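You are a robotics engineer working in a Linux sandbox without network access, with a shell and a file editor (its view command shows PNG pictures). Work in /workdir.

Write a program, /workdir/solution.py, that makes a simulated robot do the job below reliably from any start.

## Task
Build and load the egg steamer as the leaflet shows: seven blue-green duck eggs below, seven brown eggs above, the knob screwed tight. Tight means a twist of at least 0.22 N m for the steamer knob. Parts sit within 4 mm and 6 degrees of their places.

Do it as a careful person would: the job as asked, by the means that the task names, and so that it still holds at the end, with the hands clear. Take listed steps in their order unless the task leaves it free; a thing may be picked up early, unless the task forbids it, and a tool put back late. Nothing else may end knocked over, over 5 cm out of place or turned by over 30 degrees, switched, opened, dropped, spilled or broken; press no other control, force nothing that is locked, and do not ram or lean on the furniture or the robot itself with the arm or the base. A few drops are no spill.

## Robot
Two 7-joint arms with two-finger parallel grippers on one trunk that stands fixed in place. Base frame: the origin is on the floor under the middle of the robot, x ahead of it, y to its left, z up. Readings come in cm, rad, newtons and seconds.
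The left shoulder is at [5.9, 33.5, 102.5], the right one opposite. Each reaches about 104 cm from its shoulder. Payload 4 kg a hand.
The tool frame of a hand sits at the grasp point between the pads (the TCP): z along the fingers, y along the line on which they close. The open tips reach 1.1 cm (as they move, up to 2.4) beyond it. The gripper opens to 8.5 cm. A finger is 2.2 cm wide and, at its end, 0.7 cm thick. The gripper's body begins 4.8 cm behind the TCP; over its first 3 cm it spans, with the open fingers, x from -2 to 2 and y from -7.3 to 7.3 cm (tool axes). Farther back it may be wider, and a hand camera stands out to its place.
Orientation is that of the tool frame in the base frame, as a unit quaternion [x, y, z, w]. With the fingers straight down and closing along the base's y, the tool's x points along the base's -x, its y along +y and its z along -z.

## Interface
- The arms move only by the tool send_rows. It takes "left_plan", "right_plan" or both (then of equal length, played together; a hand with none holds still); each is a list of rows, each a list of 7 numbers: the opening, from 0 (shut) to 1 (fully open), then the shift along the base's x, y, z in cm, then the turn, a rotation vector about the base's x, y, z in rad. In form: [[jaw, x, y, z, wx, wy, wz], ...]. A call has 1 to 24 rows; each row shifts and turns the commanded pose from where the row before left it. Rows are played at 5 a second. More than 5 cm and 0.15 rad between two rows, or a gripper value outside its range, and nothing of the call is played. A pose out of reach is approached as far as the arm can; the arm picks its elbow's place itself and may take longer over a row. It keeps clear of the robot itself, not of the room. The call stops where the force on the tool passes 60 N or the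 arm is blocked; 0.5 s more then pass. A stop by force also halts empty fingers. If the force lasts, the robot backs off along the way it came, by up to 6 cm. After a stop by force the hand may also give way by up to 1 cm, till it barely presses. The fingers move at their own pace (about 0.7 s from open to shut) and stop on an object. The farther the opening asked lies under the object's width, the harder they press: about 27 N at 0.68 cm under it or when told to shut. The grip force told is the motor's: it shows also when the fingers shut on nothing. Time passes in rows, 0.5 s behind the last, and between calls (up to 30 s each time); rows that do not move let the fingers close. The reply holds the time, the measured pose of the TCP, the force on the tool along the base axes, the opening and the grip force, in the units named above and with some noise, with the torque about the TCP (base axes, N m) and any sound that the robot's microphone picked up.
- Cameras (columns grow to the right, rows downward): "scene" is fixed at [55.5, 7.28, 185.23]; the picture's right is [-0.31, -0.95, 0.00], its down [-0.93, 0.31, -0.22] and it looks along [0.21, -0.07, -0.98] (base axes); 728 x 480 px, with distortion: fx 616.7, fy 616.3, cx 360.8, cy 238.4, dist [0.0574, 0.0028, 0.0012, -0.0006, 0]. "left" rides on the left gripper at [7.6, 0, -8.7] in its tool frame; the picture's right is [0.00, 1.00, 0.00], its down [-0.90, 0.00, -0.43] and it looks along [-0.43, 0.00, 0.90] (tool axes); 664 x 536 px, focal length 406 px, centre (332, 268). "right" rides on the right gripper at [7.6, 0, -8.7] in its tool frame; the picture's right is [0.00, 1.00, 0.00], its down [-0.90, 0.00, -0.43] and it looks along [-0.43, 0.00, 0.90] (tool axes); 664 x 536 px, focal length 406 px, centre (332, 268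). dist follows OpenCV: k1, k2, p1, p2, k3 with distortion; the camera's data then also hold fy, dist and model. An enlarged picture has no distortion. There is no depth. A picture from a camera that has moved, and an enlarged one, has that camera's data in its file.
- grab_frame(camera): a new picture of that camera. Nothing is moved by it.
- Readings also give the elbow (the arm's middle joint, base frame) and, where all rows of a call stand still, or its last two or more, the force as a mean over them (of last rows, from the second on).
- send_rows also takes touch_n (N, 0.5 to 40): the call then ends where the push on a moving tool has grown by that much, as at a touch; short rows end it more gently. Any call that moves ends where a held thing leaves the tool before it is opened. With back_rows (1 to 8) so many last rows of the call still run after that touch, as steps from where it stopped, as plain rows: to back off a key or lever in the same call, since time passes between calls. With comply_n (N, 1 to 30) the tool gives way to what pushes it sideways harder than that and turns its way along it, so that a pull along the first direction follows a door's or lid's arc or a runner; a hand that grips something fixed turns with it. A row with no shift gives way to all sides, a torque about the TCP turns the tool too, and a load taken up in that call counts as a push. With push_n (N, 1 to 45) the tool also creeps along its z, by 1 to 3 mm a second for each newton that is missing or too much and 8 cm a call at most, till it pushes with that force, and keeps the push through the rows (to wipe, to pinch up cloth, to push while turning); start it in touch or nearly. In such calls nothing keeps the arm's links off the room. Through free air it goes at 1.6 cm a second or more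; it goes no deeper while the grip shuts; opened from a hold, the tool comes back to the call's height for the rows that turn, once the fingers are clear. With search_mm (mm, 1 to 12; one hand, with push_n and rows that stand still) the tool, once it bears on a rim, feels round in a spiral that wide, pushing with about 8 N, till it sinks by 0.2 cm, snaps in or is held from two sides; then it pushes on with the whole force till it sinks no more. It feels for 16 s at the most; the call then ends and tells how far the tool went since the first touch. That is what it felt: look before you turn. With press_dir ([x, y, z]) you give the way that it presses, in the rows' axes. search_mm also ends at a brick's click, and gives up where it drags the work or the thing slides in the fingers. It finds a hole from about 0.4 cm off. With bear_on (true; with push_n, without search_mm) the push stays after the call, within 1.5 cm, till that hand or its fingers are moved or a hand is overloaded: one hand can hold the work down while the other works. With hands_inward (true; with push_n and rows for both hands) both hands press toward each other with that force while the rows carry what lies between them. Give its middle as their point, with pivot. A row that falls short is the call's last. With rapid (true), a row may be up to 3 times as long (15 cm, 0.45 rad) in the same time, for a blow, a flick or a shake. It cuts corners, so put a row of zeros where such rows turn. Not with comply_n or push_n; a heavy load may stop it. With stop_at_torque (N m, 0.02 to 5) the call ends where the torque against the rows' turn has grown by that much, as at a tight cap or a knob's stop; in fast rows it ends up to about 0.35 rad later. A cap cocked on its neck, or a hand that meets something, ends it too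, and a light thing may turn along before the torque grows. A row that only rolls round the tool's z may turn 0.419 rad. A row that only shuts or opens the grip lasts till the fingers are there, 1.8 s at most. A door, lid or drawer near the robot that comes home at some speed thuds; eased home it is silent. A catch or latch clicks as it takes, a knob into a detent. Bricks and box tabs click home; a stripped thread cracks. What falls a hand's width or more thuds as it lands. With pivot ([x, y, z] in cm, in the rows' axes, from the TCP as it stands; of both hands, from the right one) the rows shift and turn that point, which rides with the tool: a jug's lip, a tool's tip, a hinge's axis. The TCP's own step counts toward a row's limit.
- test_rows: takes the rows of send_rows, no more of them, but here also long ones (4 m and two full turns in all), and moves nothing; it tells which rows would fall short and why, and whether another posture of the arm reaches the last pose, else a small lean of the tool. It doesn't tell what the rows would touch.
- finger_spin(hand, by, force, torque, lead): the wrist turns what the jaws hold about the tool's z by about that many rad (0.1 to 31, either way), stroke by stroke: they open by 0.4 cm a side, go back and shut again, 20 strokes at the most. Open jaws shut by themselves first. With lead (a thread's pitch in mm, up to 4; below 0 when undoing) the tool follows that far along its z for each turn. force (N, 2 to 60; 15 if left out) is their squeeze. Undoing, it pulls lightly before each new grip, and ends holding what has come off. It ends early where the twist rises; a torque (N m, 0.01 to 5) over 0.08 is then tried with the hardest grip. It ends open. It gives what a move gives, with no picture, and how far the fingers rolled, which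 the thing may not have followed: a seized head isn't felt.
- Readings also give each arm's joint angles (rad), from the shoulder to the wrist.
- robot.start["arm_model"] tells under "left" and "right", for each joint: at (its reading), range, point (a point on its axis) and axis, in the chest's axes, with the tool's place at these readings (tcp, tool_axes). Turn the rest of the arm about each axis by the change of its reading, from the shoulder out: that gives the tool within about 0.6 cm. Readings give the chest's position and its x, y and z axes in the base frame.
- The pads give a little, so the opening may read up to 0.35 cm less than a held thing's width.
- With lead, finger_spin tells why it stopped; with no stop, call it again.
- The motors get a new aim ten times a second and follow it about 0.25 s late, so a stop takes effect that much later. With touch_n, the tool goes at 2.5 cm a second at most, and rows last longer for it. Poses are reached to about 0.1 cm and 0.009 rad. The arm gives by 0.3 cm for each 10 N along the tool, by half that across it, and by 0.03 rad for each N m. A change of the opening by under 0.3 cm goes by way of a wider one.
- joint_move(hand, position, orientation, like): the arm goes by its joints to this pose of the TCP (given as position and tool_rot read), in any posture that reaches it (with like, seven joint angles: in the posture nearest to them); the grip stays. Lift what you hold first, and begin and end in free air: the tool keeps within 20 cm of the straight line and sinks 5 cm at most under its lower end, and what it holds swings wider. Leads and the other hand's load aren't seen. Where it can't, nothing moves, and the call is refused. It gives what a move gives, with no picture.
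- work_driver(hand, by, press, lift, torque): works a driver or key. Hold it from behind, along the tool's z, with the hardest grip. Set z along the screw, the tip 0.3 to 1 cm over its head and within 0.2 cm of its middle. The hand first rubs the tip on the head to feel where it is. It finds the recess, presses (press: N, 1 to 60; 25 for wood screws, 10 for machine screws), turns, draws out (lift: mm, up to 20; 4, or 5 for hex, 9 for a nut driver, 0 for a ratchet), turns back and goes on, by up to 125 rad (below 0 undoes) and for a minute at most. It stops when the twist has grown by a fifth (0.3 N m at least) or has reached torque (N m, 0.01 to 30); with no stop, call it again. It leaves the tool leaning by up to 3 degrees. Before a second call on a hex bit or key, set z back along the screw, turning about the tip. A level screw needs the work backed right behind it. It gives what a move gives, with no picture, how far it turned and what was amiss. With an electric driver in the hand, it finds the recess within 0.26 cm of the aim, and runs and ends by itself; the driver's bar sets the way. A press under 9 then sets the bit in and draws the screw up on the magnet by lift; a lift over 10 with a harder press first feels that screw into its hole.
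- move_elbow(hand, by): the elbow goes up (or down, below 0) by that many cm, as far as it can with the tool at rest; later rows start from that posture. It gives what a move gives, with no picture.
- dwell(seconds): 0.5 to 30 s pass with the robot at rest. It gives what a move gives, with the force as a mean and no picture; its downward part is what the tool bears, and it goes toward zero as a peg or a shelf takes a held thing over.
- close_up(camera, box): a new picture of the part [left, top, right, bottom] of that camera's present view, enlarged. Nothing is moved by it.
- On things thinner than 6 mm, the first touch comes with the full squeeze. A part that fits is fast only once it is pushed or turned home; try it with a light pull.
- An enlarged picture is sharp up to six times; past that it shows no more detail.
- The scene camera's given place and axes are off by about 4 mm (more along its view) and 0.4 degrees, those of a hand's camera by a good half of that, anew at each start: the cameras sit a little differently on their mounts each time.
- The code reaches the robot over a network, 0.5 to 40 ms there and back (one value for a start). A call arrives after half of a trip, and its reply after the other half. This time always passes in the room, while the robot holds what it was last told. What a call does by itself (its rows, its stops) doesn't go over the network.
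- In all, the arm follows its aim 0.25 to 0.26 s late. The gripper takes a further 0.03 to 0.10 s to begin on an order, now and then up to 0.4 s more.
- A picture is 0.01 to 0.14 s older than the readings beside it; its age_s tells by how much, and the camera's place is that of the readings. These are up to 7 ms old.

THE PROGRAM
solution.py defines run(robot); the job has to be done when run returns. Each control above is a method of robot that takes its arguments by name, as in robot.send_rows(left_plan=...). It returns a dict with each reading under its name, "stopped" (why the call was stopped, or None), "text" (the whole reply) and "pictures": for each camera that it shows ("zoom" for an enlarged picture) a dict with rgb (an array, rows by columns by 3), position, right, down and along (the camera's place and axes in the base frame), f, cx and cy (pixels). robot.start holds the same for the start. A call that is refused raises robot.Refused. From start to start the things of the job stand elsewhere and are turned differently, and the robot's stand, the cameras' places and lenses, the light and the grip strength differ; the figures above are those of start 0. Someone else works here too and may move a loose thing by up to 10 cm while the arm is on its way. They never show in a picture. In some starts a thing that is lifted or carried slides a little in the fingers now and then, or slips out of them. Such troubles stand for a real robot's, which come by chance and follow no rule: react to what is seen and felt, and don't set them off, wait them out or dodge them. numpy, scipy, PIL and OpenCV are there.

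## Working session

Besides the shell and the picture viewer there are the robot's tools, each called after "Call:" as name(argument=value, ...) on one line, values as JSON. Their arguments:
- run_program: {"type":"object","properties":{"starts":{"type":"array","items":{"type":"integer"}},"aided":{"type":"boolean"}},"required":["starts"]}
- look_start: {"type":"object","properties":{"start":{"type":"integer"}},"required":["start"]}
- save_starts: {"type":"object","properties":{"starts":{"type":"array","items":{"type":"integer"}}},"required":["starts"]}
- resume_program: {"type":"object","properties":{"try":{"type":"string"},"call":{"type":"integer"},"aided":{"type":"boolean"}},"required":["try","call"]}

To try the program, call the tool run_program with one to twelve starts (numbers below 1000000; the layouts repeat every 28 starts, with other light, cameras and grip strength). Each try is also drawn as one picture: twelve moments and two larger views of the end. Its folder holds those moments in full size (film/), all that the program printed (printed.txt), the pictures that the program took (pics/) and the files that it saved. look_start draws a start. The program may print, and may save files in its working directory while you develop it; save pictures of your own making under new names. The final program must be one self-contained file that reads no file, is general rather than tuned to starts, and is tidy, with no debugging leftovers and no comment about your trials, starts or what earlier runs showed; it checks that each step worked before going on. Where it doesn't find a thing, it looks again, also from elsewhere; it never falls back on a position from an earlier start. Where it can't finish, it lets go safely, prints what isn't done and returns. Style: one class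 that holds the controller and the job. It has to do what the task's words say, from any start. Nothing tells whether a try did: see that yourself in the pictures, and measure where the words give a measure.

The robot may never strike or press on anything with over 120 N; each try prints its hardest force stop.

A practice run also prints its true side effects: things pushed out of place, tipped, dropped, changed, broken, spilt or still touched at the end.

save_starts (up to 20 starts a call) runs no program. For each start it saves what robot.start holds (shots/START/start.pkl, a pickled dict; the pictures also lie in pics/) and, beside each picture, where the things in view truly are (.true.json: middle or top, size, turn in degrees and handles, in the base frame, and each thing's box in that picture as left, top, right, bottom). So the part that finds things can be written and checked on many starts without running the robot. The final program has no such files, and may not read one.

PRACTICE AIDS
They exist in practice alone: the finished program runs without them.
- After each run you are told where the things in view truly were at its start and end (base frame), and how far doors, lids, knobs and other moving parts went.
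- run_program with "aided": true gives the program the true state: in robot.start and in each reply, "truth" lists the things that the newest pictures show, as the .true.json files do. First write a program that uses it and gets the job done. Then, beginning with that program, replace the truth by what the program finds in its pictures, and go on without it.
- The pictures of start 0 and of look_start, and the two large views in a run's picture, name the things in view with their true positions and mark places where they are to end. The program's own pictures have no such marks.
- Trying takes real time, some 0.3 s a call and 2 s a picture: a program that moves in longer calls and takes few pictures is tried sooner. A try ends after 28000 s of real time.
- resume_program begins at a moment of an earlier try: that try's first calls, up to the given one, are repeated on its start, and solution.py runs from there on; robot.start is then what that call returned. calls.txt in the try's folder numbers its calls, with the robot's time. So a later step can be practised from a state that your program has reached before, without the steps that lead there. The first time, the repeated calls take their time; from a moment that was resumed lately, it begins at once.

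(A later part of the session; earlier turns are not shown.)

```bash
cd /workdir; cat src/a_geometry.py src/b_vision.py
```

```text
"""Builds and loads the egg steamer with two arms.

Lengths are in cm and angles in degrees, unless a name says otherwise. A pose is a pair
(position, rotation matrix). A thing has a middle and a frame whose z is its axis.
"""
from contextlib import suppress
from functools import reduce
from itertools import product
from types import SimpleNamespace

import cv2
import numpy as np
from scipy.spatial.transform import Rotation

STEPS = ('short spacer', 'plate', *['duck egg'] * 7, 'long spacer', 'plate', *['hen egg'] * 7,
         'sleeve', 'knob', 'tightening')
SIDES = {'left': 1, 'right': -1}
UP = np.array([0., 0., 1.])
UPRIGHT = np.eye(3)

# Radius and height of the round things; half length, half width and height of the flat ones.
ROUND = {'foot': (10.25, 1.4), 'rod': (.39, 18.25), 'plate': (9.81, 2.),
         'short spacer': (.94, 2.2), 'long spacer': (.94, 5.5), 'sleeve': (1.08, 4.45),
         'knob': (1.77, 2.3), 'duck egg': (2.34, 6.), 'hen egg': (2.17, 5.6),
         'unknown': (2., 6.3)}
FLAT = {'red tray': (12.6, 6., 2.4), 'blue tray': (12.6, 6., 2.4), 'board': (10.5, 2.5, .8)}
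TRAYS = ('red tray', 'blue tray')
TUBES = ('short spacer', 'long spacer', 'sleeve')
SMALL_PARTS = (*TUBES, 'knob')
TABLE_HEIGHT = 74.
FOOT_FLOOR = .8
PLATE_THICKNESS, HUB_RADIUS, HOLE_RADIUS, HOLE_CIRCLE, HOLE_ANGLE = .25, 1.29, 1.88, 6.8, 360 / 7
# How far an egg can be swung round the rod in its hole before the plate follows.
HOLE_PLAY = 2.5
# The knob goes this far onto the rod before its thread takes.
KNOB_LEAD_IN = .5
THREAD_PITCH = .125
# N m: the most that a freely running knob resists with, and what counts as tight.
RUNNING_TORQUE, TIGHT_TORQUE = .13, .22
# Height of an egg's middle over the table when it is in its tray, and over a plate that bears it.
EGG_IN_TRAY = {'duck egg': 3.83, 'hen egg': 3.45}
EGG_IN_PLATE = {'duck egg': 1.49, 'hen egg': 1.08}
# How far over an egg's middle it is widest.
EGG_WAIST = .35

# Colours as log(green / red) and log(green / blue): the table's, and the others' less the table's.
TABLE_COLOUR = (.2, .2)
COLOURS = {'table': (0, 0), 'grey': (-.2, -.12), 'duck egg': (-.07, -.1), 'brown': (-.58, .32),
           'red tray': (-.88, .07), 'blue tray': (.03, -.52)}
EGG_COLOUR = {'duck egg': 'duck egg', 'hen egg': 'brown'}
SPECK_HEIGHT = TABLE_HEIGHT + 2
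# A grid of (x, y) over all the space in front of the robot.
MAP_STEP = .25
MAP = np.stack(np.meshgrid(np.arange(42, 116, MAP_STEP), np.arange(-70, 70, MAP_STEP),
                           indexing='ij'), -1)

# How freely a fit may shift a thing along x, y, z (cm) and turn it about them (rad).
RESTING = np.array([1, 1, .005, .001, .001, .2])
ROCKING = np.array([1, 1, .03, .04, .04, .2])
TUMBLED = np.array([1, 1, .7, .2, .2, .2])
IN_HAND = np.array([.15, .15, .25, .03, .03, .03])
MOUNTING = np.array([.4, .4, .4, .008, .008, .008])

# The arm's links: from the tool back to the wrist, and on both sides of the elbow.
WRIST_BACK, UPPER_ARM, FOREARM = 31., 42.1, 31.4
ELBOW_RADIUS = 6.
# How far the arms may reach out over the table's sides, where a wall may stand.
OVERHANG = 6.
EASY_JOINTS = [0, .25, 0, 1.75, 0, 1, 0]
PARKED = {hand: np.array([38., 43 * side, 98]) for hand, side in SIDES.items()}
LOOKOUT = {hand: np.array([44., 20 * side, 120]) for hand, side in SIDES.items()}
LOOK_SPOTS = (62, 0), (64, 30), (64, -30), (82, 25), (82, -25), (78, 0)
OPEN = 8.5
HOVER = 6.

# For each kind: the angles between the fingers and its axis that suit it, the best first; how
# far the pads may reach past its axis; and how far under its width the jaws are told to shut.
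GRIPS = {
    'short spacer': SimpleNamespace(tilts=(52, 60, 68), depths=(1.2, .8), squeeze=.8),
    'long spacer': SimpleNamespace(tilts=(52, 60, 42, 68), depths=(1.2, .8), squeeze=.8),
    'sleeve': SimpleNamespace(tilts=(52, 60, 42, 68, 30), depths=(1.2, .8), squeeze=.8),
    'plate': SimpleNamespace(tilts=(52, 60), depths=(1.4,), squeeze=.8),
    'knob': SimpleNamespace(tilts=(45, 55, 32, 65), depths=(1.7, 1.2), squeeze=1.),
    'duck egg': SimpleNamespace(tilts=(35, 42, 48, 54), depths=(1.5, 1.25, 1.), squeeze=.5),
    'hen egg': SimpleNamespace(tilts=(35, 42, 48, 54), depths=(1.6, 1.25), squeeze=.5),
}


# ---------------------------------------------------------------- geometry

def unit(v):
    return v / np.maximum(np.linalg.norm(v, axis=-1, keepdims=True), 1e-9)


def turn(vector):
    return Rotation.from_rotvec(vector).as_matrix()


def turn_between(start, end):
    return Rotation.from_matrix(end @ start.T).as_rotvec()


def spin(angle):
    return turn(np.radians(angle) * UP)


def heading(angle):
    return np.array([np.cos(np.radians(angle)), np.sin(np.radians(angle)), 0.])


def bearing(v):
    return np.degrees(np.arctan2(v[1], v[0]))


def wrap(angle, period=360.):
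    return (angle + period / 2) % period - period / 2


def apart(a, b):
    """Level distance between two points."""
    return np.hypot(a[0] - b[0], a[1] - b[1])


def tool_frame(azimuth, tilt, roll=0.):
    """Fingers leaning by tilt from straight down towards azimuth, with the camera on top."""
    return Rotation.from_euler('ZYX', [azimuth, -tilt, 180 + roll], degrees=True).as_matrix()


def tool_angles(rotation):
    return Rotation.from_matrix(rotation * [1, -1, -1]).as_euler('ZYX', degrees=True) * [1, -1, 1]


def backed(pose, distance):
    return pose[0] - distance * pose[1][:, 2], pose[1]


def raised(pose, height):
    return pose[0] + height * UP, pose[1]


def swung(pose, pivot, angle):
    return pivot + spin(angle) @ (pose[0] - pivot), spin(angle) @ pose[1]


def arch(start, end, lift, pull, wound):
    """Poses from start to end on a way that bulges up by lift and towards the robot by pull.

    wound is roughly the azimuth at the start, counted on past a half turn.
    """
    first, last = tool_angles(start[1]), tool_angles(end[1])
    first[0] = wound + wrap(first[0] - wound)
    return [(start[0] + share * (end[0] - start[0]) + bulge * np.array([-pull, 0, lift]),
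             tool_frame(*(first + share * (last - first))))
            for phase in np.linspace(0, np.pi, 25)[1:]
            for share, bulge in [((1 - np.cos(phase)) / 2, np.sin(phase))]]


def paced(path, step):
    """Poses along a path, at most step apart and closer together at both of its ends."""
    legs = [(b[0] - a[0], turn_between(a[1], b[1])) for a, b in zip(path, path[1:])]
    marks = np.cumsum([0] + [max(np.linalg.norm(shift) / step, 1e-6,
                                 np.linalg.norm(rotation) / min(.14, .07 * step))
                             for shift, rotation in legs])
    pace = np.zeros(0)
    while pace.sum() < marks[-1]:
        k = np.arange(len(pace) + 1)
        pace = np.minimum(np.minimum(.5 + k / 2, .15 * 2. ** k[::-1]), 1)
    poses = []
    for place in np.interp(np.cumsum(pace) / pace.sum(), marks / marks[-1], range(len(path))):
        k = min(int(place), len(legs) - 1)
        poses.append((path[k][0] + (place - k) * legs[k][0],
                      turn((place - k) * legs[k][1]) @ path[k][1]))
    return poses


def strain(shoulder, pose):
    """Near 0 for a pose that is easy for the arm, 1 and more for one at its limits."""
    arm = backed(pose, WRIST_BACK)[0] - shoulder
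    length = np.linalg.norm(arm)
    cosine = (FOREARM ** 2 + length ** 2 - UPPER_ARM ** 2) / (2 * FOREARM * length)
    forearm = turn(np.arccos(np.clip(cosine, -1, 1)) * unit(np.cross(UP, arm))) @ unit(arm)
    bend = np.degrees(np.arccos(np.clip(forearm @ pose[1][:, 2], -1, 1)))
    twist = min(abs(tool_angles(pose[1])[0] - bearing(arm)), 190)
    return max(((length - 50) / 22.5) ** 6, (bend / 108) ** 4, (twist / 200) ** 2)


def arm_at(model, angles):
    """A point on each joint's axis, those axes, and the tool's pose."""
    points = np.array([*model['point'], model['tcp']]) + model['chest']
    axes = np.vstack([unit(np.array(model['axis'])), model['tool_axes']])
    for k, angle in enumerate(np.subtract(angles, model['at'])):
        swing = turn(angle * axes[k]).T
        points[k + 1:] = points[k] + (points[k + 1:] - points[k]) @ swing
        axes[k + 1:] = axes[k + 1:] @ swing
    return points[:7], axes[:7], (points[7], axes[7:].T)


def postures(model, angles, path):
    """The joint angles with which an arm is likely to pass each pose of a path."""
    for position, rotation in path:
        for _ in range(3):
            points, axes, tool = arm_at(model, angles)
            slopes = np.c_[np.cross(axes, tool[0] - points) / 100, axes]
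            error = np.r_[(position - tool[0]) / 100, turn_between(tool[1], rotation)]
            angles = angles + slopes @ np.linalg.solve(slopes.T @ slopes + .0025 * np.eye(6), error)
        yield angles


# ---------------------------------------------------------------- things

def make_thing(kind, middle, frame=UPRIGHT):
    size = ROUND.get(kind) or FLAT[kind]
    return SimpleNamespace(kind=kind, middle=np.array(middle, float), frame=frame, radius=size[0],
                           height=size[-1], eggs={}, loader=None, endwise=False, score=0.)


def changed(original, **changes):
    return SimpleNamespace(**{**vars(original), **changes})


def moved(thing, x):
    """The thing shifted by x[:3] and turned by the rotation vector x[3:]."""
    return changed(thing, middle=thing.middle + x[:3], frame=turn(x[3:]) @ thing.frame)


def along(thing, height):
    """The point of a thing's axis at that height over its middle."""
    return thing.middle + height * thing.frame[:, 2]


def bottom(thing):
    return along(thing, -thing.height / 2)[2]


def top(thing):
    return along(thing, thing.height / 2)[2]


def flipped(thing):
    return changed(thing, frame=thing.frame * [1, -1, -1])


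def endwise(tube):
    """A lying tube as the upright drum that it is to fingers on its two ends, and back again."""
    return changed(tube, radius=tube.height / 2, height=2 * tube.radius,
                   frame=-tube.frame[:, ::-1], endwise=not tube.endwise)


def true_shape(thing):
    return endwise(thing) if thing.endwise else thing


def is_lying(thing):
    return abs(thing.frame[2, 2]) < .7


def resting(kind, point, lean=0., towards=0., floor=0.):
    """A round thing that stands, leans or lies on the table, or on a floor that high over it."""
    radius, height = ROUND[kind]
    frame = spin(towards) @ turn([0, np.radians(lean), 0])
    rise = height / 2 * abs(frame[2, 2]) + radius * abs(frame[2, 0])
    return make_thing(kind, (*point[:2], TABLE_HEIGHT + floor + rise), frame)


def hole(plate, index):
    """The middle of one of a plate's seven holes."""
    return (along(plate, PLATE_THICKNESS - plate.height / 2)
            + HOLE_CIRCLE * plate.frame @ heading(index * HOLE_ANGLE))


def inward(plate, index):
    """The bearing from one of a plate's holes to its middle."""
    return bearing(plate.middle - hole(plate, index))


def egg_in(plate, index, kind):
    middle = hole(plate, index) + EGG_IN_PLATE[kind] * plate.frame[:, 2]
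    return make_thing(kind, middle, plate.frame)


def eggs_of(plate):
    return [egg_in(plate, index, kind) for index, kind in plate.eggs.items()]


def solid(middle, *half_sizes, rounding=0., ring=0.):
    """A box, or with two sizes a cylinder; with ring, that section swept round such a circle."""
    return middle, half_sizes, rounding, ring


def solids(thing):
    """The solids that a thing is made of."""
    half = thing.height / 2
    if thing.kind == 'plate':
        return [solid(along(thing, PLATE_THICKNESS / 2 - half), thing.radius, PLATE_THICKNESS / 2),
                solid(thing.middle, HUB_RADIUS, half)]
    if thing.kind == 'foot':
        return [solid(along(thing, FOOT_FLOOR / 2 - half), thing.radius, FOOT_FLOOR / 2),
                solid(thing.middle, .45, half, ring=thing.radius - .3)]
    if thing.kind in FLAT:
        pegs = [solid(along(thing, .95) + x * thing.frame[:, 0], .35, .55)
                for x in (-7.5, -2.5, 2.5, 7.5) if thing.kind == 'board']
        return [solid(thing.middle, *FLAT[thing.kind][:2], half), *pegs]
    rounding = thing.radius if thing.kind in EGG_IN_TRAY else 0
    return [solid(thing.middle, thing.radius, half, rounding=rounding)]


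def gaps(balls, thing):
    """Distance of each ball (x, y, z, radius) from a thing."""
    result = np.inf
    for middle, sizes, rounding, ring in solids(thing):
        local = (balls[..., :3] - middle) @ thing.frame
        if len(sizes) == 2:
            local = np.stack([np.hypot(local[..., 0], local[..., 1]) - ring, local[..., 2]], -1)
        beyond = np.abs(local) - sizes + rounding
        result = np.minimum(result, np.linalg.norm(np.maximum(beyond, 0), axis=-1)
                            + np.minimum(beyond.max(-1), 0) - rounding)
    return result - balls[..., 3]


def chain(start, end, radius, count):
    return np.c_[np.linspace(start, end, count), np.full(count, radius)]


def balls_of(thing):
    """Balls (x, y, z, radius) that roughly fill a thing."""
    if thing.radius > 9:
        radius = thing.height / 2 if thing.kind in FLAT else .7
        spots = np.array([[x, y, radius - thing.height / 2]
                          for x, y in product(np.arange(-12, 12.1, 1.2), repeat=2)])
        balls = np.c_[thing.middle + spots @ thing.frame.T, np.full(len(spots), radius)]
        if thing.kind in FLAT:
            return balls[(np.abs(spots) < np.array(FLAT[thing.kind]) - [.5, .5, 0]).all(1)]
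        return balls[np.hypot(*spots.T[:2]) < thing.radius - .4]
    span = max(thing.height / 2 - thing.radius, 0)
    return chain(along(thing, -span), along(thing, span), thing.radius,
                 2 + int(2 * span / thing.radius))


def finger_tip(width):
    """How far the finger tips reach beyond the tool's centre at that opening."""
    return np.sqrt(5.7 ** 2 - (width / 2 - .5) ** 2) - 3.3


def hand_balls(width):
    """Balls that cover the gripper, its camera and the wrist, in the tool frame."""
    y, z = width / 2, finger_tip(width)
    links = [((y + .35, z - .35), (y + .35, z - 3.4), .38, 6, (-.75, 0, .75)),
             ((y + .9, z - 1.05), (y + .9, z - 3.75), .42, 5, (-.35, .35)),
             ((1.3, -7.9), (y + .8, z - 4.3), .7, 6, (-1.3, 0, 1.3)),
             ((y + 1.7, z - 4.6), (y + 2.6, z - 5.1), .8, 2, (-.7, .7)),
             ((y + 2.6, z - 5.1), (6.3, -7.8), .9, 4, (-.6, .6)),
             ((5.2, -8.4), (4, -8.6), 1.2, 2, (0,)),
             ((0, -6.9), (2, -8.6), 2.2, 2, (0,)),
             ((.5, -9.8), (.5, -11.3), 1.9, 2, (-3.9,)),
             ((0, -15.5), (2.5, -15.5), 2.4, 2, (6,))]
    return np.vstack([chain((x, side * a[0], a[1]), (x, side * b[0], b[1]), radius, count)
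                      for a, b, radius, count, xs in links for x in xs for side in (1, -1)]
                     + [chain((0, 0, -17), (0, 0, -WRIST_BACK), 5, 5),
                        [[0, 0, -13.5, 4.3], [8.2, 0, -10, 2.1], [5.5, 0, -12, .9]]])


def at_poses(balls, poses):
    """Balls given in the tool frame, at each of the poses."""
    return np.vstack([np.c_[p + balls[:, :3] @ r.T, balls[:, 3]] for p, r in poses])
< truncated lines 365-382 >
    else:
        floor = PLATE_THICKNESS + .05 if thing.kind == 'plate' else 0
        level = max(thing.height - 1.2, floor + .25 + 2.2 * sine + slant)
    pinch = [1.1, 0, finger_tip(grip_width(thing))] - depth * forward + slant * axis
    return changed(thing, middle=pinch - (level - thing.height / 2) * axis,
                   frame=np.c_[forward, np.cross(axis, forward), axis])


def holding_pose(hold, middle, forward, axis=UP):
    """The tool's pose that brings a held thing to middle and axis, leaning towards forward."""
    own_axis = hold.frame[:, 2]
    own_forward = unit(np.cross(own_axis, [0, 1, 0]))
    forward = unit(forward - (forward @ axis) * axis)
    rotation = (np.c_[forward, np.cross(axis, forward), axis]
                @ np.c_[own_forward, np.cross(own_axis, own_forward), own_axis].T)
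    return middle - rotation @ hold.middle, rotation


def level_pose(hold, middle, azimuth, lying):
    """The tool's pose, leaning towards azimuth, in which a held thing stands or lies at middle."""
    return holding_pose(hold, middle, *((-UP, heading(azimuth)) if lying else (heading(azimuth),)))


def in_room(hold, pose):
    """A thing given in the tool frame, with the tool at that pose."""
    return changed(hold, middle=pose[0] + pose[1] @ hold.middle, frame=pose[1] @ hold.frame)


def in_tool(thing, pose):
    return changed(thing, middle=(thing.middle - pose[0]) @ pose[1], frame=pose[1].T @ thing.frame)


# ---------------------------------------------------------------- outlines
# An outline is an array of points, each with its tangent and a flag for being in sight.

def circle(middle, axis, radius, eye, count, facing=(-2, 2)):
    """facing bounds the cosine between a visible point's radius and the way to the eye."""
    near = unit(eye - middle - ((eye - middle) @ axis) * axis + [1e-6, 2e-6, 0])
    angle = np.linspace(0, 2 * np.pi, count, endpoint=False)[:, None]
    spoke = np.cos(angle) * near + np.sin(angle) * np.cross(axis, near)
    seen = (facing[0] < np.cos(angle)) & (np.cos(angle) < facing[1])
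    return np.hstack([middle + radius * spoke, np.cross(axis, spoke), seen])


def flanks(thing, radius, low, high, eye, count, seen=True):
    """The two straight sides of a cylinder's outline."""
    axis = thing.frame[:, 2]
    across = eye - thing.middle - ((eye - thing.middle) @ axis) * axis
    near, cosine = unit(across), min(radius / (np.linalg.norm(across) + 1e-9), 1)
    side = np.sqrt(1 - cosine ** 2) * np.cross(axis, near)
    spine = np.linspace(along(thing, low), along(thing, high), count + 2)[1:-1]
    points = np.vstack([spine + radius * (cosine * near + sign * side) for sign in (1, -1)])
    return np.c_[points, np.tile([*axis, seen and cosine < .8], (2 * count, 1))]


def drum(thing, radius, low, high, eye, top_radius=None, bore=None):
    """Outline of a cylinder, with the mouth of its bore."""
    axis = thing.frame[:, 2]
    across = np.linalg.norm(np.cross(eye - thing.middle, axis))
    slope = unit(eye - thing.middle) @ axis
    parts = [flanks(thing, radius, low, high, eye, 2 + int(2.5 * (high - low)))]
    for height, sign, rim in ((high, 1, top_radius or radius), (low, -1, radius)):
        middle = along(thing, height)
        faces = sign * unit(eye - middle) @ axis > .12
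        parts.append(circle(middle, axis, rim, eye, 32, (-2 if faces else rim / across + .15, 2)))
        if bore:
            parts.append(circle(middle, axis, bore, eye, 18, (-2 if sign * slope > .3 else 2, 2)))
    return np.vstack(parts)


def egg_outline(egg, eye):
    axis = egg.frame[:, 2]
    level = -np.cos(np.linspace(0, np.pi, 41))
    radii = .99 * egg.radius * np.sqrt(1 - level ** 2) * (1 + .13 * level)
    heights = level * egg.height / 2
    slopes = np.arctan2(-np.gradient(radii), np.gradient(heights))
    ring = circle(egg.middle, unit(egg.middle - eye), 1, egg.middle + [.1, 1, 0], 48)
    normals = ring[:, :3] - egg.middle
    for _ in range(3):
        slope = np.arcsin(np.clip(normals @ axis, -1, 1))
        points = (egg.middle + np.outer(np.interp(slope, slopes, heights), axis)
                  + np.interp(slope, slopes, radii)[:, None]
                  * unit(normals - np.outer(normals @ axis, axis)))
        rays = unit(points - eye)
        normals = unit(normals - (normals * rays).sum(1, keepdims=True) * rays)
    above_seat = (points - egg.middle)[:, 2] > (-egg.height if is_lying(egg) else -1)
    return np.c_[points, np.cross(normals, rays), above_seat]


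def outline(thing, eye):
    thing = true_shape(thing)
    axis, half = thing.frame[:, 2], thing.height / 2
    if thing.kind in EGG_IN_TRAY:
        return egg_outline(thing, eye)
    if thing.kind in FLAT:
        corners = np.array([[1, 1, 0], [-1, 1, 0], [-1, -1, 0], [1, -1, 0]]) * FLAT[thing.kind]
        corners = along(thing, half) + corners @ thing.frame.T
        return np.vstack([np.c_[np.linspace(a, b, 18)[1:-1], np.tile([*unit(b - a), 1], (16, 1))]
                          for a, b in zip(corners, np.roll(corners, 1, 0))])
    if thing.kind == 'foot':
        return circle(along(thing, half), axis, thing.radius, eye, 90)
    if thing.kind == 'rod':
        return np.vstack([circle(along(thing, half), axis, .3, eye, 32),
                          circle(along(thing, half - 1.36), axis, thing.radius, eye, 32, (.3, 2)),
                          flanks(thing, thing.radius, half - 1.4, half - .25, eye, 8)])
    if thing.kind == 'plate':
        across = np.linalg.norm(np.cross(eye - thing.middle, axis))
        rim = circle(along(thing, PLATE_THICKNESS - half), axis, thing.radius, eye, 90,
                     (-2, .25 + thing.radius / across))
        return np.vstack([rim] + [egg_outline(egg, eye)[::2] for egg in eggs_of(thing)]
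                         + [circle(hole(thing, k), axis, HOLE_RADIUS, eye, 30, (-.3, 2))
                            for k in range(7) if k not in thing.eggs])
    if thing.kind == 'knob':
        slope = unit(eye - thing.middle) @ axis
        cap = np.interp(slope, (.88, .98), (1.67, 1.72))
        return np.vstack([drum(thing, thing.radius, .54 - half, half - .33, eye, top_radius=cap),
                          flanks(thing, 1., -half, .5 - half, eye, 3, slope < .3)])
    return drum(thing, thing.radius - .02, -half, half, eye, bore=.49)


# ---------------------------------------------------------------- pictures

def make_view(picture, blockers=np.zeros((0, 4))):
    """A picture with its camera, and with balls that stand for what may block the sight."""
    axes = np.c_[picture['right'], picture['down'], picture['along']]
    rgb = picture['rgb'].astype('f4')
    return SimpleNamespace(
        rgb=rgb, shade=cv2.GaussianBlur(np.log(rgb + 25), (0, 0), .8), fields={},
        eye=np.array(picture['position'], float), axes=Rotation.from_matrix(axes).as_matrix(),
        focus=picture['f'], centre=np.array([picture['cx'], picture['cy']]) - .5,
        size=np.array(rgb.shape[1::-1]), blockers=blockers, heeded=np.ones(rgb.shape[:2], 'u1'))


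def carried(view, pose):
    """A view given in the tool frame, with the tool at that pose."""
    return changed(view, eye=pose[0] + pose[1] @ view.eye, axes=pose[1] @ view.axes,
                   blockers=at_poses(view.blockers, [pose]))


def remounted(view, x):
    """The view with its camera shifted by x[:3] and turned by x[3:], in its own axes."""
    return changed(view, eye=view.eye + view.axes @ x[:3], axes=view.axes @ turn(x[3:]))


def wiped(view, thing):
    """The view without the edges of a thing and those right beside it."""
    hull = cv2.convexHull(np.rint(project(view, outline(thing, view.eye)[:, :3])).astype('i4'))
    heeded = cv2.fillConvexPoly(view.heeded.copy(), hull, 0)
    cv2.polylines(heeded, [hull], True, 0, 1 + int(.4 * pixels_per_cm(view, thing.middle)))
    return changed(view, heeded=heeded, fields={})


def project(view, points):
    local = (points - view.eye) @ view.axes
    return view.centre + view.focus * local[..., :2] / np.maximum(local[..., 2:], .5)


def at_height(view, points, height):
    """Where the lines of sight through the points pass that height."""
    return view.eye + (points - view.eye) * (height - view.eye[2]) / (points - view.eye)[..., 2:]


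def laid(thing, view):
    """The thing lying on the table, on the line of sight through its middle."""
    return changed(thing, middle=at_height(view, thing.middle, TABLE_HEIGHT + thing.radius),
                   frame=turn([0, np.pi / 2, 0]))


def pixels_per_cm(view, point):
    return view.focus / max((point - view.eye) @ view.axes[:, 2], 1)


def hidden(eye, points, balls):
    """Which of the points have one of the balls between them and the eye."""
    middles = balls[:, :3] - eye
    distances = np.linalg.norm(middles, axis=1)
    ahead = unit(points - eye) @ middles.T
    return ((distances ** 2 - ahead ** 2 < (balls[:, 3] + .08) ** 2) & (ahead > 0)
            & (ahead < np.linalg.norm(points - eye, axis=1)[:, None])
            & (distances > balls[:, 3] + 1)).any(1)


def in_sight(view, points):
    pixels = project(view, points)
    framed = ((pixels > 3) & (pixels < view.size - 4)).all(1)
    return framed & ~hidden(view.eye, points, view.blockers)


def sample(image, pixels):
    pixels = pixels.astype('f4')
    return cv2.remap(image, pixels[..., 0], pixels[..., 1], cv2.INTER_LINEAR,
                     borderMode=cv2.BORDER_REPLICATE)


def traced(view, thing):
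    """A thing's outline in a view: its points, their pixels, tangents there and visibility."""
    line = outline(thing, view.eye)
    points = line[:, :3]
    pixels = project(view, points)
    tangents = unit(project(view, points + .01 * line[:, 3:6]) - pixels)
    seen = (line[:, 6] > 0) & in_sight(view, points)
    enough = seen.sum() > (.4 if thing.radius < 2 else .15) * line[:, 6].sum()
    return points, pixels, tangents, seen & enough


def edge_field(view, blur):
    """Per pixel, twice the direction of the edge as a complex number of length up to 1."""
    blur = round(max(blur, .8), 1)
    if blur not in view.fields:
        smooth = cv2.GaussianBlur(view.shade, (0, 0), blur)
        slope = np.gradient(smooth, axis=1) + 1j * np.gradient(smooth, axis=0)
        weak = .04 / np.hypot(blur, .8)
        field = view.heeded * (slope ** 2).sum(2) / ((np.abs(slope) ** 2).sum(2) + weak ** 2)
        view.fields[blur] = np.pad(field[1:-1, 1:-1], 1)
    return view.fields[blur]


def agreement(view, thing, blur, shifts=np.zeros((1, 3))):
    """How well the picture's edges follow the outline, from -1 to 1, for each shift of it."""
    points, _, tangents, seen = traced(view, thing)
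    if not seen.any():
        return np.zeros(len(shifts))
    field = edge_field(view, blur * pixels_per_cm(view, thing.middle))
    pixels = np.rint(np.clip(project(view, points[seen] + shifts[:, None]), 0, view.size - 1))
    found = field[pixels[..., 1].astype(int), pixels[..., 0].astype(int)]
    return -(found * (tangents[seen, 0] - 1j * tangents[seen, 1]) ** 2).real.mean(1)


def nearest_edges(view, thing, reach):
    """For each point of an outline: the edge beside it, its normal per cm, and a weight."""
    _, pixels, tangents, seen = traced(view, thing)
    normals = tangents[:, ::-1] * [1, -1]
    scale = pixels_per_cm(view, thing.middle)
    reach = max(reach * scale, 1.5)
    steps = np.arange(-np.ceil(reach) - 2, np.ceil(reach) + 2.1, .5)
    across = pixels[:, None] + steps[:, None] * normals[:, None]
    profile = sum(sample(view.shade, across + k * tangents[:, None]) for k in (-1.5, 0, 1.5)) / 3
    slope = np.linalg.norm(profile[:, 2:] - profile[:, :-2], axis=2)
    before, here, after, steps = slope[:, :-2], slope[:, 1:-1], slope[:, 2:], steps[2:-2]
    merit = np.sqrt(here) * (here >= np.maximum(before, after)) * np.exp(-(steps / reach) ** 2 / 2)
    best = np.arange(len(merit)), merit.argmax(1)
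    before, here, after = before[best], here[best], after[best]
    offset = steps[best[1]] + np.clip(
        (before - after) / np.minimum(before - 2 * here + after, -1e-9), -1, 1) / 4
    weights = seen * here ** 2 / (here ** 2 + .02 ** 2) * min(scale / 20, 1) ** 2
    return pixels + offset[:, None] * normals, normals / scale, weights


def fit(scene, freedom, reaches):
    """The parameters x for which the outlines of scene(x), pairs of view and thing, fit best."""
    x = np.zeros(len(freedom))
    for reach in reaches:
        edges, normals, weights = map(np.concatenate, zip(
            *(nearest_edges(view, thing, reach) for view, thing in scene(x))))

        def misfit(trial):
            pixels = np.vstack([project(view, outline(thing, view.eye)[:, :3])
                                for view, thing in scene(trial)])
            return ((pixels - edges) * normals).sum(1)

        error = misfit(x)
        slopes = np.array([misfit(x + 1e-4 * e) - error for e in np.eye(len(x))]).T / 1e-4
        step = np.zeros(len(x))
        for _ in range(6):
            trust = weights / (1 + ((error + slopes @ step) / (reach / 3)) ** 2) / .08 ** 2
            step = -np.linalg.solve((slopes.T * trust) @ slopes + np.diag(freedom ** -2.),
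                                    slopes.T @ (trust * error) + x / freedom ** 2)
        x += step
    return x


def fitted(thing, views, freedom, reaches):
    """The thing where its outline fits the views best, with the fit's score."""
    best = fit(lambda x: [(view, moved(thing, x)) for view in views], freedom, reaches)
    found = moved(thing, best)
    return changed(found, score=np.mean([agreement(view, found, .035) for view in views]))


def best_of(things):
    return max(things, key=lambda thing: thing.score)


def peaks(values, points, least, spacing):
    """The points of the highest values, no two of them nearer than spacing."""
    values, points, found = values.flatten(), points.reshape(-1, 3), []
    while values.max() > least and len(found) < 30:
        found.append(points[values.argmax()])
        values[np.linalg.norm(points - found[-1], axis=1) < spacing] = least
    return found


def locate(thing, view, span, spins=(0,), freedom=RESTING):
    """The thing where its outline fits the view best within span, with the fit's score."""
    step = np.clip(span / 10, .07, .25 if thing.radius > 2 else .14)
    grid = np.array([[x, y, 0] for x, y in product(np.arange(-span, span + .01, step), repeat=2)])
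    turned = [changed(thing, frame=spin(angle) @ thing.frame) for angle in spins]
    scores = (np.array([agreement(view, trial, .8 * step, grid) for trial in turned])
              - .03 * np.linalg.norm(grid, axis=1) / span)

    def refined(shift):
        best = scores[:, (grid == shift).all(1)].argmax()
        rough = changed(turned[best], middle=thing.middle + shift)
        return fitted(rough, [view], freedom, [max(2.5 * step, .25), max(1.2 * step, .15), .1])

    shifts = peaks(scores.max(0), grid, scores.max() - .15, .45)[:6]
    return best_of(map(refined, shifts))
```

```bash
cd /workdir; cat src/c_survey.py src/e_looking.py; sed -n 362,384p src/a_geometry.py
```

```text
# ---------------------------------------------------------------- searching a whole picture

def tints(view, points):
    """Colour (see COLOURS) and log brightness at each point of a grid or list of points."""
    image = cv2.GaussianBlur(np.log(view.rgb + 6), (0, 0), .7)
    red, green, blue = np.moveaxis(sample(image, np.atleast_3d(project(view, points).T).T), -1, 0)
    return np.stack([green - red, green - blue, green], -1)


def map_at(height):
    return np.dstack([MAP, np.full(MAP.shape[:2], height)])


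def colour_masks(view, height):
    """For each of COLOURS, the cells of MAP that show it if taken to lie at that height."""
    points = map_at(height)
    seen = np.array([in_sight(view, row[::2]) for row in points[::2]]).repeat(2, 0).repeat(2, 1)
    tint, table = tints(view, points), np.r_[TABLE_COLOUR, 0]
    for tolerance in (.2, .1):
        table = np.median(tint[seen & (np.hypot(*(tint - table).T[:2]).T < tolerance)], 0)
    tint -= table
    nearest = np.linalg.norm(tint[..., None, :2] - list(COLOURS.values()), axis=-1).argmin(-1)
    masks = {name: seen & (nearest == k) for k, name in enumerate(COLOURS)}
    masks['table'] &= tint[..., 2] > -.55
    masks['duck egg'] &= tint[..., 2] > .05
    masks['grey'] &= (tint[..., 2] > .05) | (tint[..., 2] < -.4)
    return masks


def depth_in(mask):
    """How far each cell of a mask over MAP lies from the mask's edge."""
    return MAP_STEP * cv2.distanceTransform(mask.astype('u1'), cv2.DIST_L2, 5)


def share_of(mask, radius):
    """How much of the surroundings of each cell of MAP belongs to a mask."""
    return cv2.GaussianBlur(mask.astype('f4'), (0, 0), radius / MAP_STEP)


def patches(mask):
    """The connected patches of a mask over MAP as lists of points, the largest first."""
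    count, labels = cv2.connectedComponents(mask.astype('u1'))
    return sorted((MAP[labels == k] for k in range(1, count)), key=len, reverse=True)


def covered(points):
    """The cells of MAP inside the convex hull of the points."""
    cells = np.rint((points[:, :2] - MAP[0, 0]) / MAP_STEP).astype('i4')[:, ::-1]
    return cv2.fillConvexPoly(np.zeros(MAP.shape[:2], 'u1'), cv2.convexHull(cells.copy()), 1) > 0


def find_discs(view, disc):
    """All places where a foot or a plate like this one shows, the best first."""
    middle = at_height(view, view.eye + view.axes[:, 2], disc.middle[2])
    rim = changed(disc, kind='foot', middle=middle)
    if disc.kind == 'plate':
        rim.height = 2 * PLATE_THICKNESS - disc.height
    grid = map_at(middle[2])[::3, ::3]
    bare = changed(view, blockers=view.blockers[:0])
    scores = np.array([agreement(bare, rim, .5, row - middle) for row in grid])
    spins = range(-24, 25, 6) if disc.kind == 'plate' else (0,)
    found = [locate(changed(disc, middle=point), view, 1.5, spins)
             for point in peaks(scores, grid, .3, 6)[:5]]
    return sorted(found, key=lambda thing: -thing.score)


def find_plates(view):
    """The loose plates in a view, also those that lie askew."""
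    plates = []
    for flat in find_discs(view, resting('plate', (0, 0))):
        if flat.score < .75:
            askew = [fitted(changed(flat, frame=spin(angle) @ flat.frame), [view], TUMBLED,
                            [1.5, 1.2, .9, .6, .4, .25, .15, .1]) for angle in (0, 17, -17)]
            flat = best_of([flat, *askew])
        plates.append(flat)
    return [plate for plate in plates if plate.score > .6 and is_framed(view, plate)]


def is_framed(view, thing):
    """Whether nearly all of a thing is in sight."""
    return in_sight(view, outline(thing, view.eye)[:, :3]).mean() > .8


def find_flat(view, kind, mask):
    """The tray or board that the largest patch of the mask belongs to, as a list of one or none."""
    for patch in patches(mask)[:1]:
        middle, sides, angle = cv2.minAreaRect(patch.astype('f4'))
        rough = make_thing(kind, (*middle, TABLE_HEIGHT + FLAT[kind][2] / 2),
                           spin(angle + 90 * (sides[1] > sides[0])))
        if max(sides) > 1.5 * FLAT[kind][0] and is_framed(view, rough):
            return [locate(rough, view, 2, (0, -3, 3))]
    return []


def find_eggs(view, kind, mask, trays):
    """The eggs that show in the mask: standing in a tray, or else lying on the table."""
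    eggs = []
    for point in peaks(share_of(mask, 1.3), map_at(TABLE_HEIGHT + EGG_IN_TRAY[kind]), .35, 3.5):
        egg = make_thing(kind, point)
        if any(gaps(np.r_[point, 0], tray) < 2.5 for tray in trays):
            eggs.append(locate(egg, view, 1))
        else:
            eggs.append(locate(laid(egg, view), view, 1.5, range(0, 360, 30)))
    return [egg for egg in eggs if egg.score > .76 and is_framed(view, egg)]


def find_specks(view, table, known):
    """Where something small and grey or black shows on the table, apart from the known things."""
    grey = colour_masks(view, SPECK_HEIGHT)['grey']
    grey &= depth_in(~covered(at_height(view, table, SPECK_HEIGHT))) < 1.7
    for thing in known:
        if thing.kind not in ('board', 'unknown'):
            points = outline(thing, view.eye)[:, :3]
            points = np.vstack([points, np.c_[points[:, :2], np.full(len(points), bottom(thing))]])
            grey &= depth_in(~covered(at_height(view, points, SPECK_HEIGHT))) > .3
    for patch in patches(depth_in(~grey) < .6):
        if len(patch) * MAP_STEP ** 2 > 90:
            grey &= depth_in(~covered(patch)) > 1
    return peaks(share_of(grey, .6), map_at(SPECK_HEIGHT), .17, 2.5)


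def readings_of(view, place, kinds):
    """What may be at a speck or on a disc: these kinds of part, standing, leaning or lying."""
    floor, span, found = bottom(place) + .3 - TABLE_HEIGHT, min(place.radius + 1.6, 9), []
    for kind in kinds:
        attitudes = ((0, (0,)), (25, range(0, 360, 40)),
                     (90, range(0, 360, 15) if kind == 'knob' else range(0, 180, 9)))
        found += [locate(resting(kind, place.middle, lean, floor=floor), view, span, spins)
                  for lean, spins in attitudes]
    return sorted((part for part in found if part.score > .35), key=lambda part: -part.score)


def triangulated(part, views):
    """A part that the first view shows, at the distance and the lean that fit the second too."""
    ray = unit(part.middle - views[0].eye)
    shifts = np.arange(-3, 2, .1)[:, None] * ray
    hinge = unit(np.cross(ray, part.frame[:, 2]))
    tipped = [changed(part, frame=turn(angle * hinge) @ part.frame)
              for angle in np.linspace(-.3, .3, 5)]
    scores = np.array([agreement(views[0], trial, .1) + agreement(views[1], trial, .1, shifts)
                       for trial in tipped])
    which, where = np.unravel_index(scores.argmax(), scores.shape)
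    rough = changed(tipped[which], middle=part.middle + shifts[where])
    found = fitted(rough, views, TUMBLED, [.3, .2, .15, .1])
    leeway = .15 if abs(found.frame[2, 2]) > .97 else .05
    for floor in (0, FLAT['board'][2]):
        level = resting(part.kind, found.middle, 90 * is_lying(found),
                        bearing(found.frame[:, 2]), floor)
        if abs(level.middle[2] - found.middle[2]) < .35:
            level = fitted(level, views, RESTING, [.2, .1])
            if level.score > found.score - leeway:
                return changed(level, score=max(level.score, found.score))
    return found


    # ------------------------------------------------------------ looking

    def camera_at(self, hand, pose):
        """Place and axes of a hand's camera at a pose, with that hand's own blind spots."""
        width = grip_width(self.held) if self.held else self.jaw[hand]
        return carried(changed(self.cameras[hand], blockers=hand_balls(width)), pose)

    def look(self, balls=None):
        """A new view from the working hand: the whole of it, or the part that shows the balls."""
        self.call('dwell', seconds=.5)
        expected = self.camera_at(self.hand, self.pose(self.hand))
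        box = np.array([(0, 0), expected.size])
        if balls is not None:
            pixels = project(expected, balls[:, :3])
            margin = (balls[:, 3].max() + 3) * pixels_per_cm(expected, balls[:, :3].mean(0))
            part = np.clip([pixels.min(0) - margin, pixels.max(0) + margin], *box)
            box = part if np.ptp(part, axis=0).min() > 50 else box
        self.call('close_up', camera=self.hand, box=box.astype(int).flatten().tolist())
        view = make_view(self.state['pictures']['zoom'], expected.blockers)
        return remounted(view, self.mounts[self.hand])

    def past_others(self, view, thing):
        """The view with blind spots for all that may hide a part of this thing."""
        others = self.things() + ([in_room(self.held, self.pose(self.hand))] if self.held else [])
        balls = [balls_of(other) - [0, 0, 0, .25] for other in others
                 if other.kind not in ('foot', 'board', 'unknown')
                 and apart(other.middle, thing.middle) < 25
                 and np.linalg.norm(other.middle - thing.middle) > .01]
        return changed(view, blockers=np.vstack([view.blockers, *balls]))

    def find(self, thing, view, span, spins=(0,), freedom=RESTING, least=.5):
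        """A thing as the view shows it, near where it is expected."""
        for reach in (span, span / 2):
            found = locate(thing, self.past_others(view, thing), reach, spins, freedom)
            if found.score > least:
                return found
        raise RuntimeError(f'the {thing.kind} is not where it was expected')

    def face(self, thing, distance, tilts, hands=SIDES, roll=0, earlier=None):
        """Brings a camera to where it sees a thing well, and well beside an earlier view."""
        options = []
        for hand, offset, tilt in product(hands, range(-60, 61, 20), tilts):
            azimuth = bearing(thing.middle - self.shoulder[hand]) + offset
            rotation = tool_frame(azimuth, tilt) @ spin(roll)
            camera = remounted(self.camera_at(hand, (np.zeros(3), rotation)), self.mounts[hand])
            pose = thing.middle - camera.eye - distance * camera.axes[:, 2], rotation
            gap = self.clearance([pose], hand_balls(self.jaw[hand])).min()
            effort = strain(self.shoulder[hand], pose)
            if gap > 1.5 and effort < 1:
                view = self.past_others(self.camera_at(hand, pose), thing)
                seen = in_sight(view, outline(thing, view.eye)[:, :3]).mean()
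                alike = view.axes[:, 2] @ unit(thing.middle - earlier.eye) if earlier else 0
                cost = (effort - 3 * seen + abs(offset) / 200 + abs(tilt - tilts[0]) / 60
                        + .5 * self.is_parked(hand) + 8 * max(alike - .75, 0))
                options.append(SimpleNamespace(cost=cost, hand=hand, pose=pose))
        self.go_to_best(options)

    def view_of(self, thing, *placing, **more):
        self.face(thing, *placing, **more)
        return self.look(balls_of(thing))

    def calibrate(self):
        """Finds how each camera sits on its mount, from its views of the plates."""
        plates = self.all_loose('plate')
        for hand in SIDES:
            plate = min(plates, key=lambda thing: apart(thing.middle, self.shoulder[hand]))
            views = [self.view_of(plate, 30, tilts, [hand], roll)
                     for tilts, roll in (((35, 25), 45), ((58, 48), 0), ((35, 25), -45))]
            rough = locate(plate, views[1], 2.5, (-3, 0, 3))
            x = fit(lambda x: [(remounted(view, x[:6]), moved(rough, x[6:])) for view in views],
                    np.r_[MOUNTING, RESTING], [.9, .6, .4, .25, .15, .1, .1])
            if min(agreement(remounted(view, x[:6]), moved(rough, x[6:]), .05)[0]
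                   for view in views) < .65:
                raise RuntimeError('the plate moved while it was looked at')
            self.mounts[hand] += x[:6]
            vars(plate).update(vars(moved(rough, x[6:])))

    def overviews(self):
        """Lists of views of the table: first its two halves from high up, then nearer views."""
        halves = []
        for hand in sorted(SIDES, key=lambda hand: hand != self.hand):
            self.go_to_best([SimpleNamespace(cost=0, hand=hand, jaw=OPEN,
                                             pose=(LOOKOUT[hand], tool_frame(0, 40)))])
            halves.append(self.look())
        bare = [colour_masks(view, TABLE_HEIGHT)['table'] for view in halves]
        self.room = depth_in(np.any(bare, axis=0))
        for hand, side in SIDES.items():
            edge = np.max(side * MAP[self.room > 2][:, 1], initial=0) + 2
            self.bounds[hand] = max(self.bounds[hand], edge + OVERHANG)
        yield halves
        for spot in LOOK_SPOTS:
            self.face(resting('plate', spot), 42, (40, 30, 55))
            yield [self.look()]

    def note(self, found):
        """Keeps the things found, unless a clearer sighting or the steamer is in the same place."""
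        def same(a, b):
            if a.kind in FLAT or b.kind in FLAT:
                return a.kind == b.kind
            return apart(a.middle, b.middle) < min(a.radius, b.radius, 5)

        for thing in found:
            rivals = self.stack + [other for other in self.loose if other.score > thing.score]
            if not any(same(thing, rival) for rival in rivals):
                self.loose = [other for other in self.loose if not same(thing, other)] + [thing]

    def missing(self, kinds):
        """Those of the kinds of which fewer are known than the job still needs."""
        return [kind for kind in kinds if self.to_do().count(kind) > len(self.all_loose(kind))]

    def top_disc(self):
        return [part for part in self.stack if part.kind in ('foot', 'plate')][-1]

    def shift_steamer(self, shift):
        for part in self.stack:
            part.middle = part.middle + shift * [1, 1, 0]

    def find_steamer(self, views):
        """Finds the foot, or the plate that covers it; tells whether it showed."""
        disc, sightings = self.top_disc() if self.stack else resting('foot', (0, 0)), []
        for view in views:
            places = ([locate(disc, self.past_others(view, disc), 11, range(-24, 25, 6))]
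                      if self.stack else find_discs(view, disc))
            sightings += [changed(place, view=view) for place in places
                          if place.score > .55 and is_framed(view, place)]
        if not sightings:
            return False
        found = max(sightings, key=lambda place: place.score + np.mean(
            [agreement(view, place, .15) for view in views]))
        self.stack = self.stack or [disc, resting('rod', disc.middle)]
        self.shift_steamer(found.middle - disc.middle)
        disc.frame = found.frame
        if disc is self.stack[-1] and len(disc.eggs) < 7:
            self.count_eggs(disc, [sighting.view for sighting in sightings])
        return True

    def count_eggs(self, plate, views):
        """Takes from the views which holes of the top plate hold an egg."""
        kind = 'duck egg' if plate is self.stack[3] else 'hen egg'
        plate.eggs = dict.fromkeys(range(7), kind)
        scores = np.mean([[locate(egg, self.past_others(view, egg), .4, freedom=IN_HAND).score
                           for egg in eggs_of(plate)] for view in views], axis=0)
        plate.eggs = {index: kind for index in range(7) if scores[index] > .5}

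    def find_large_things(self, view):
        """Notes the loose plates, the trays, the board and the eggs that a view shows."""
        loaded = [balls_of(egg) for part in self.stack for egg in eggs_of(part)]
        view = changed(view, blockers=np.vstack([view.blockers, *loaded]))
        self.note(find_plates(view))
        masks = colour_masks(view, SPECK_HEIGHT)
        for kind in TRAYS:
            self.note(find_flat(view, kind, masks[kind]))
        trays = self.all_loose(*TRAYS)
        brown = colour_masks(view, TABLE_HEIGHT + FLAT['board'][2])['brown']
        for tray in trays:
            brown &= ~covered(outline(tray, view.eye))
        self.note(find_flat(view, 'board', brown))
        masks = colour_masks(view, TABLE_HEIGHT + 3.6)
        for kind, colour in EGG_COLOUR.items():
            self.note(egg for egg in find_eggs(view, kind, masks[colour], trays)
                      if not self.stack or apart(egg.middle, self.stack[0].middle) > 11)

    def find_small_parts(self, views):
        """Looks closely at the views' specks, then at bare discs, till no small part is missing."""
        table, tried = map_at(TABLE_HEIGHT)[self.room > 2], []
        discs = (self.stack and [self.top_disc()]) + self.all_loose('plate')
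        while self.missing(SMALL_PARTS) and len(tried) < 10:
            specks = [resting('unknown', point) for view in views
                      for point in find_specks(view, table, self.things())]
            fresh = [place for place in specks + discs if not place.eggs
                     and all(apart(place.middle, other.middle) > 2 for other in tried)]
            if not fresh:
                return
            place = min(fresh, key=lambda place: apart(place.middle, LOOK_SPOTS[0]) > 40)
            known, self.loose, parts = self.loose, self.loose + specks, []
            with suppress(RuntimeError):
                parts = self.read_part(place)
            self.loose = known + parts
            tried += [] if parts else [place]

    def read_part(self, place):
        """The small part that two close views show at a place, as a list of one or none."""
        known = self.all_loose(*SMALL_PARTS)

        def close_view(thing, earlier=None):
            view = self.view_of(thing, 21 + thing.radius, (65, 50, 35), earlier=earlier)
            return reduce(wiped, known, self.past_others(view, thing))

        first = close_view(place)
        readings = readings_of(first, place, self.missing(SMALL_PARTS))[:5]
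        if not readings:
            return []
        between = changed(place, middle=(place.middle + readings[0].middle) / 2)
        views = first, close_view(between, first)
        parts = [triangulated(part, views) for part in readings]
        others = known + self.stack + self.all_loose('plate')
        parts = [part for part in parts if part.score > .48 and part.middle[2] > TABLE_HEIGHT + .6
                 and all(gaps(balls_of(part), other).min() > -.45 for other in others)]
        return parts and [best_of(parts)]

    def survey(self, kinds):
        """Finds the steamer and the things of these kinds anew, looking on till none is missing."""
        steamer_seen, self.loose = False, []
        for views in self.overviews():
            steamer_seen = steamer_seen or self.find_steamer(views)
            for view in views:
                self.find_large_things(view)
            if set(self.missing(kinds)) & set(SMALL_PARTS):
                self.find_small_parts(views[::-1])
            if steamer_seen and not self.missing(kinds):
                return
        raise RuntimeError('not found: ' + ', '.join(self.missing(kinds) or ['the steamer']))

def at_poses(balls, poses):
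    """Balls given in the tool frame, at each of the poses."""
    return np.vstack([np.c_[p + balls[:, :3] @ r.T, balls[:, 3]] for p, r in poses])


def grip_width(thing):
    return 2 * (HUB_RADIUS if thing.kind == 'plate' else thing.radius)


def gripped(thing, tilt, depth):
    """The thing in the tool frame, held with its axis at tilt to the fingers.

    The pads' leading corners reach past its axis by depth, and their lower corners stay
    above whatever it will come to rest on.
    """
    sine, cosine = np.sin(np.radians(tilt)), np.cos(np.radians(tilt))
    axis, forward = np.array([sine, 0, -cosine]), np.array([cosine, 0, sine])
    slant = np.clip(depth * (cosine ** 2 - sine ** 2) / max(2 * sine * cosine, .01), -1, .9)
    if thing.kind in EGG_IN_TRAY:
        level = thing.height / 2 + EGG_WAIST
        slant = min(slant, EGG_WAIST + EGG_IN_PLATE[thing.kind] - .3 - 2.2 * sine)
    else:
        floor = PLATE_THICKNESS + .05 if thing.kind == 'plate' else 0
```

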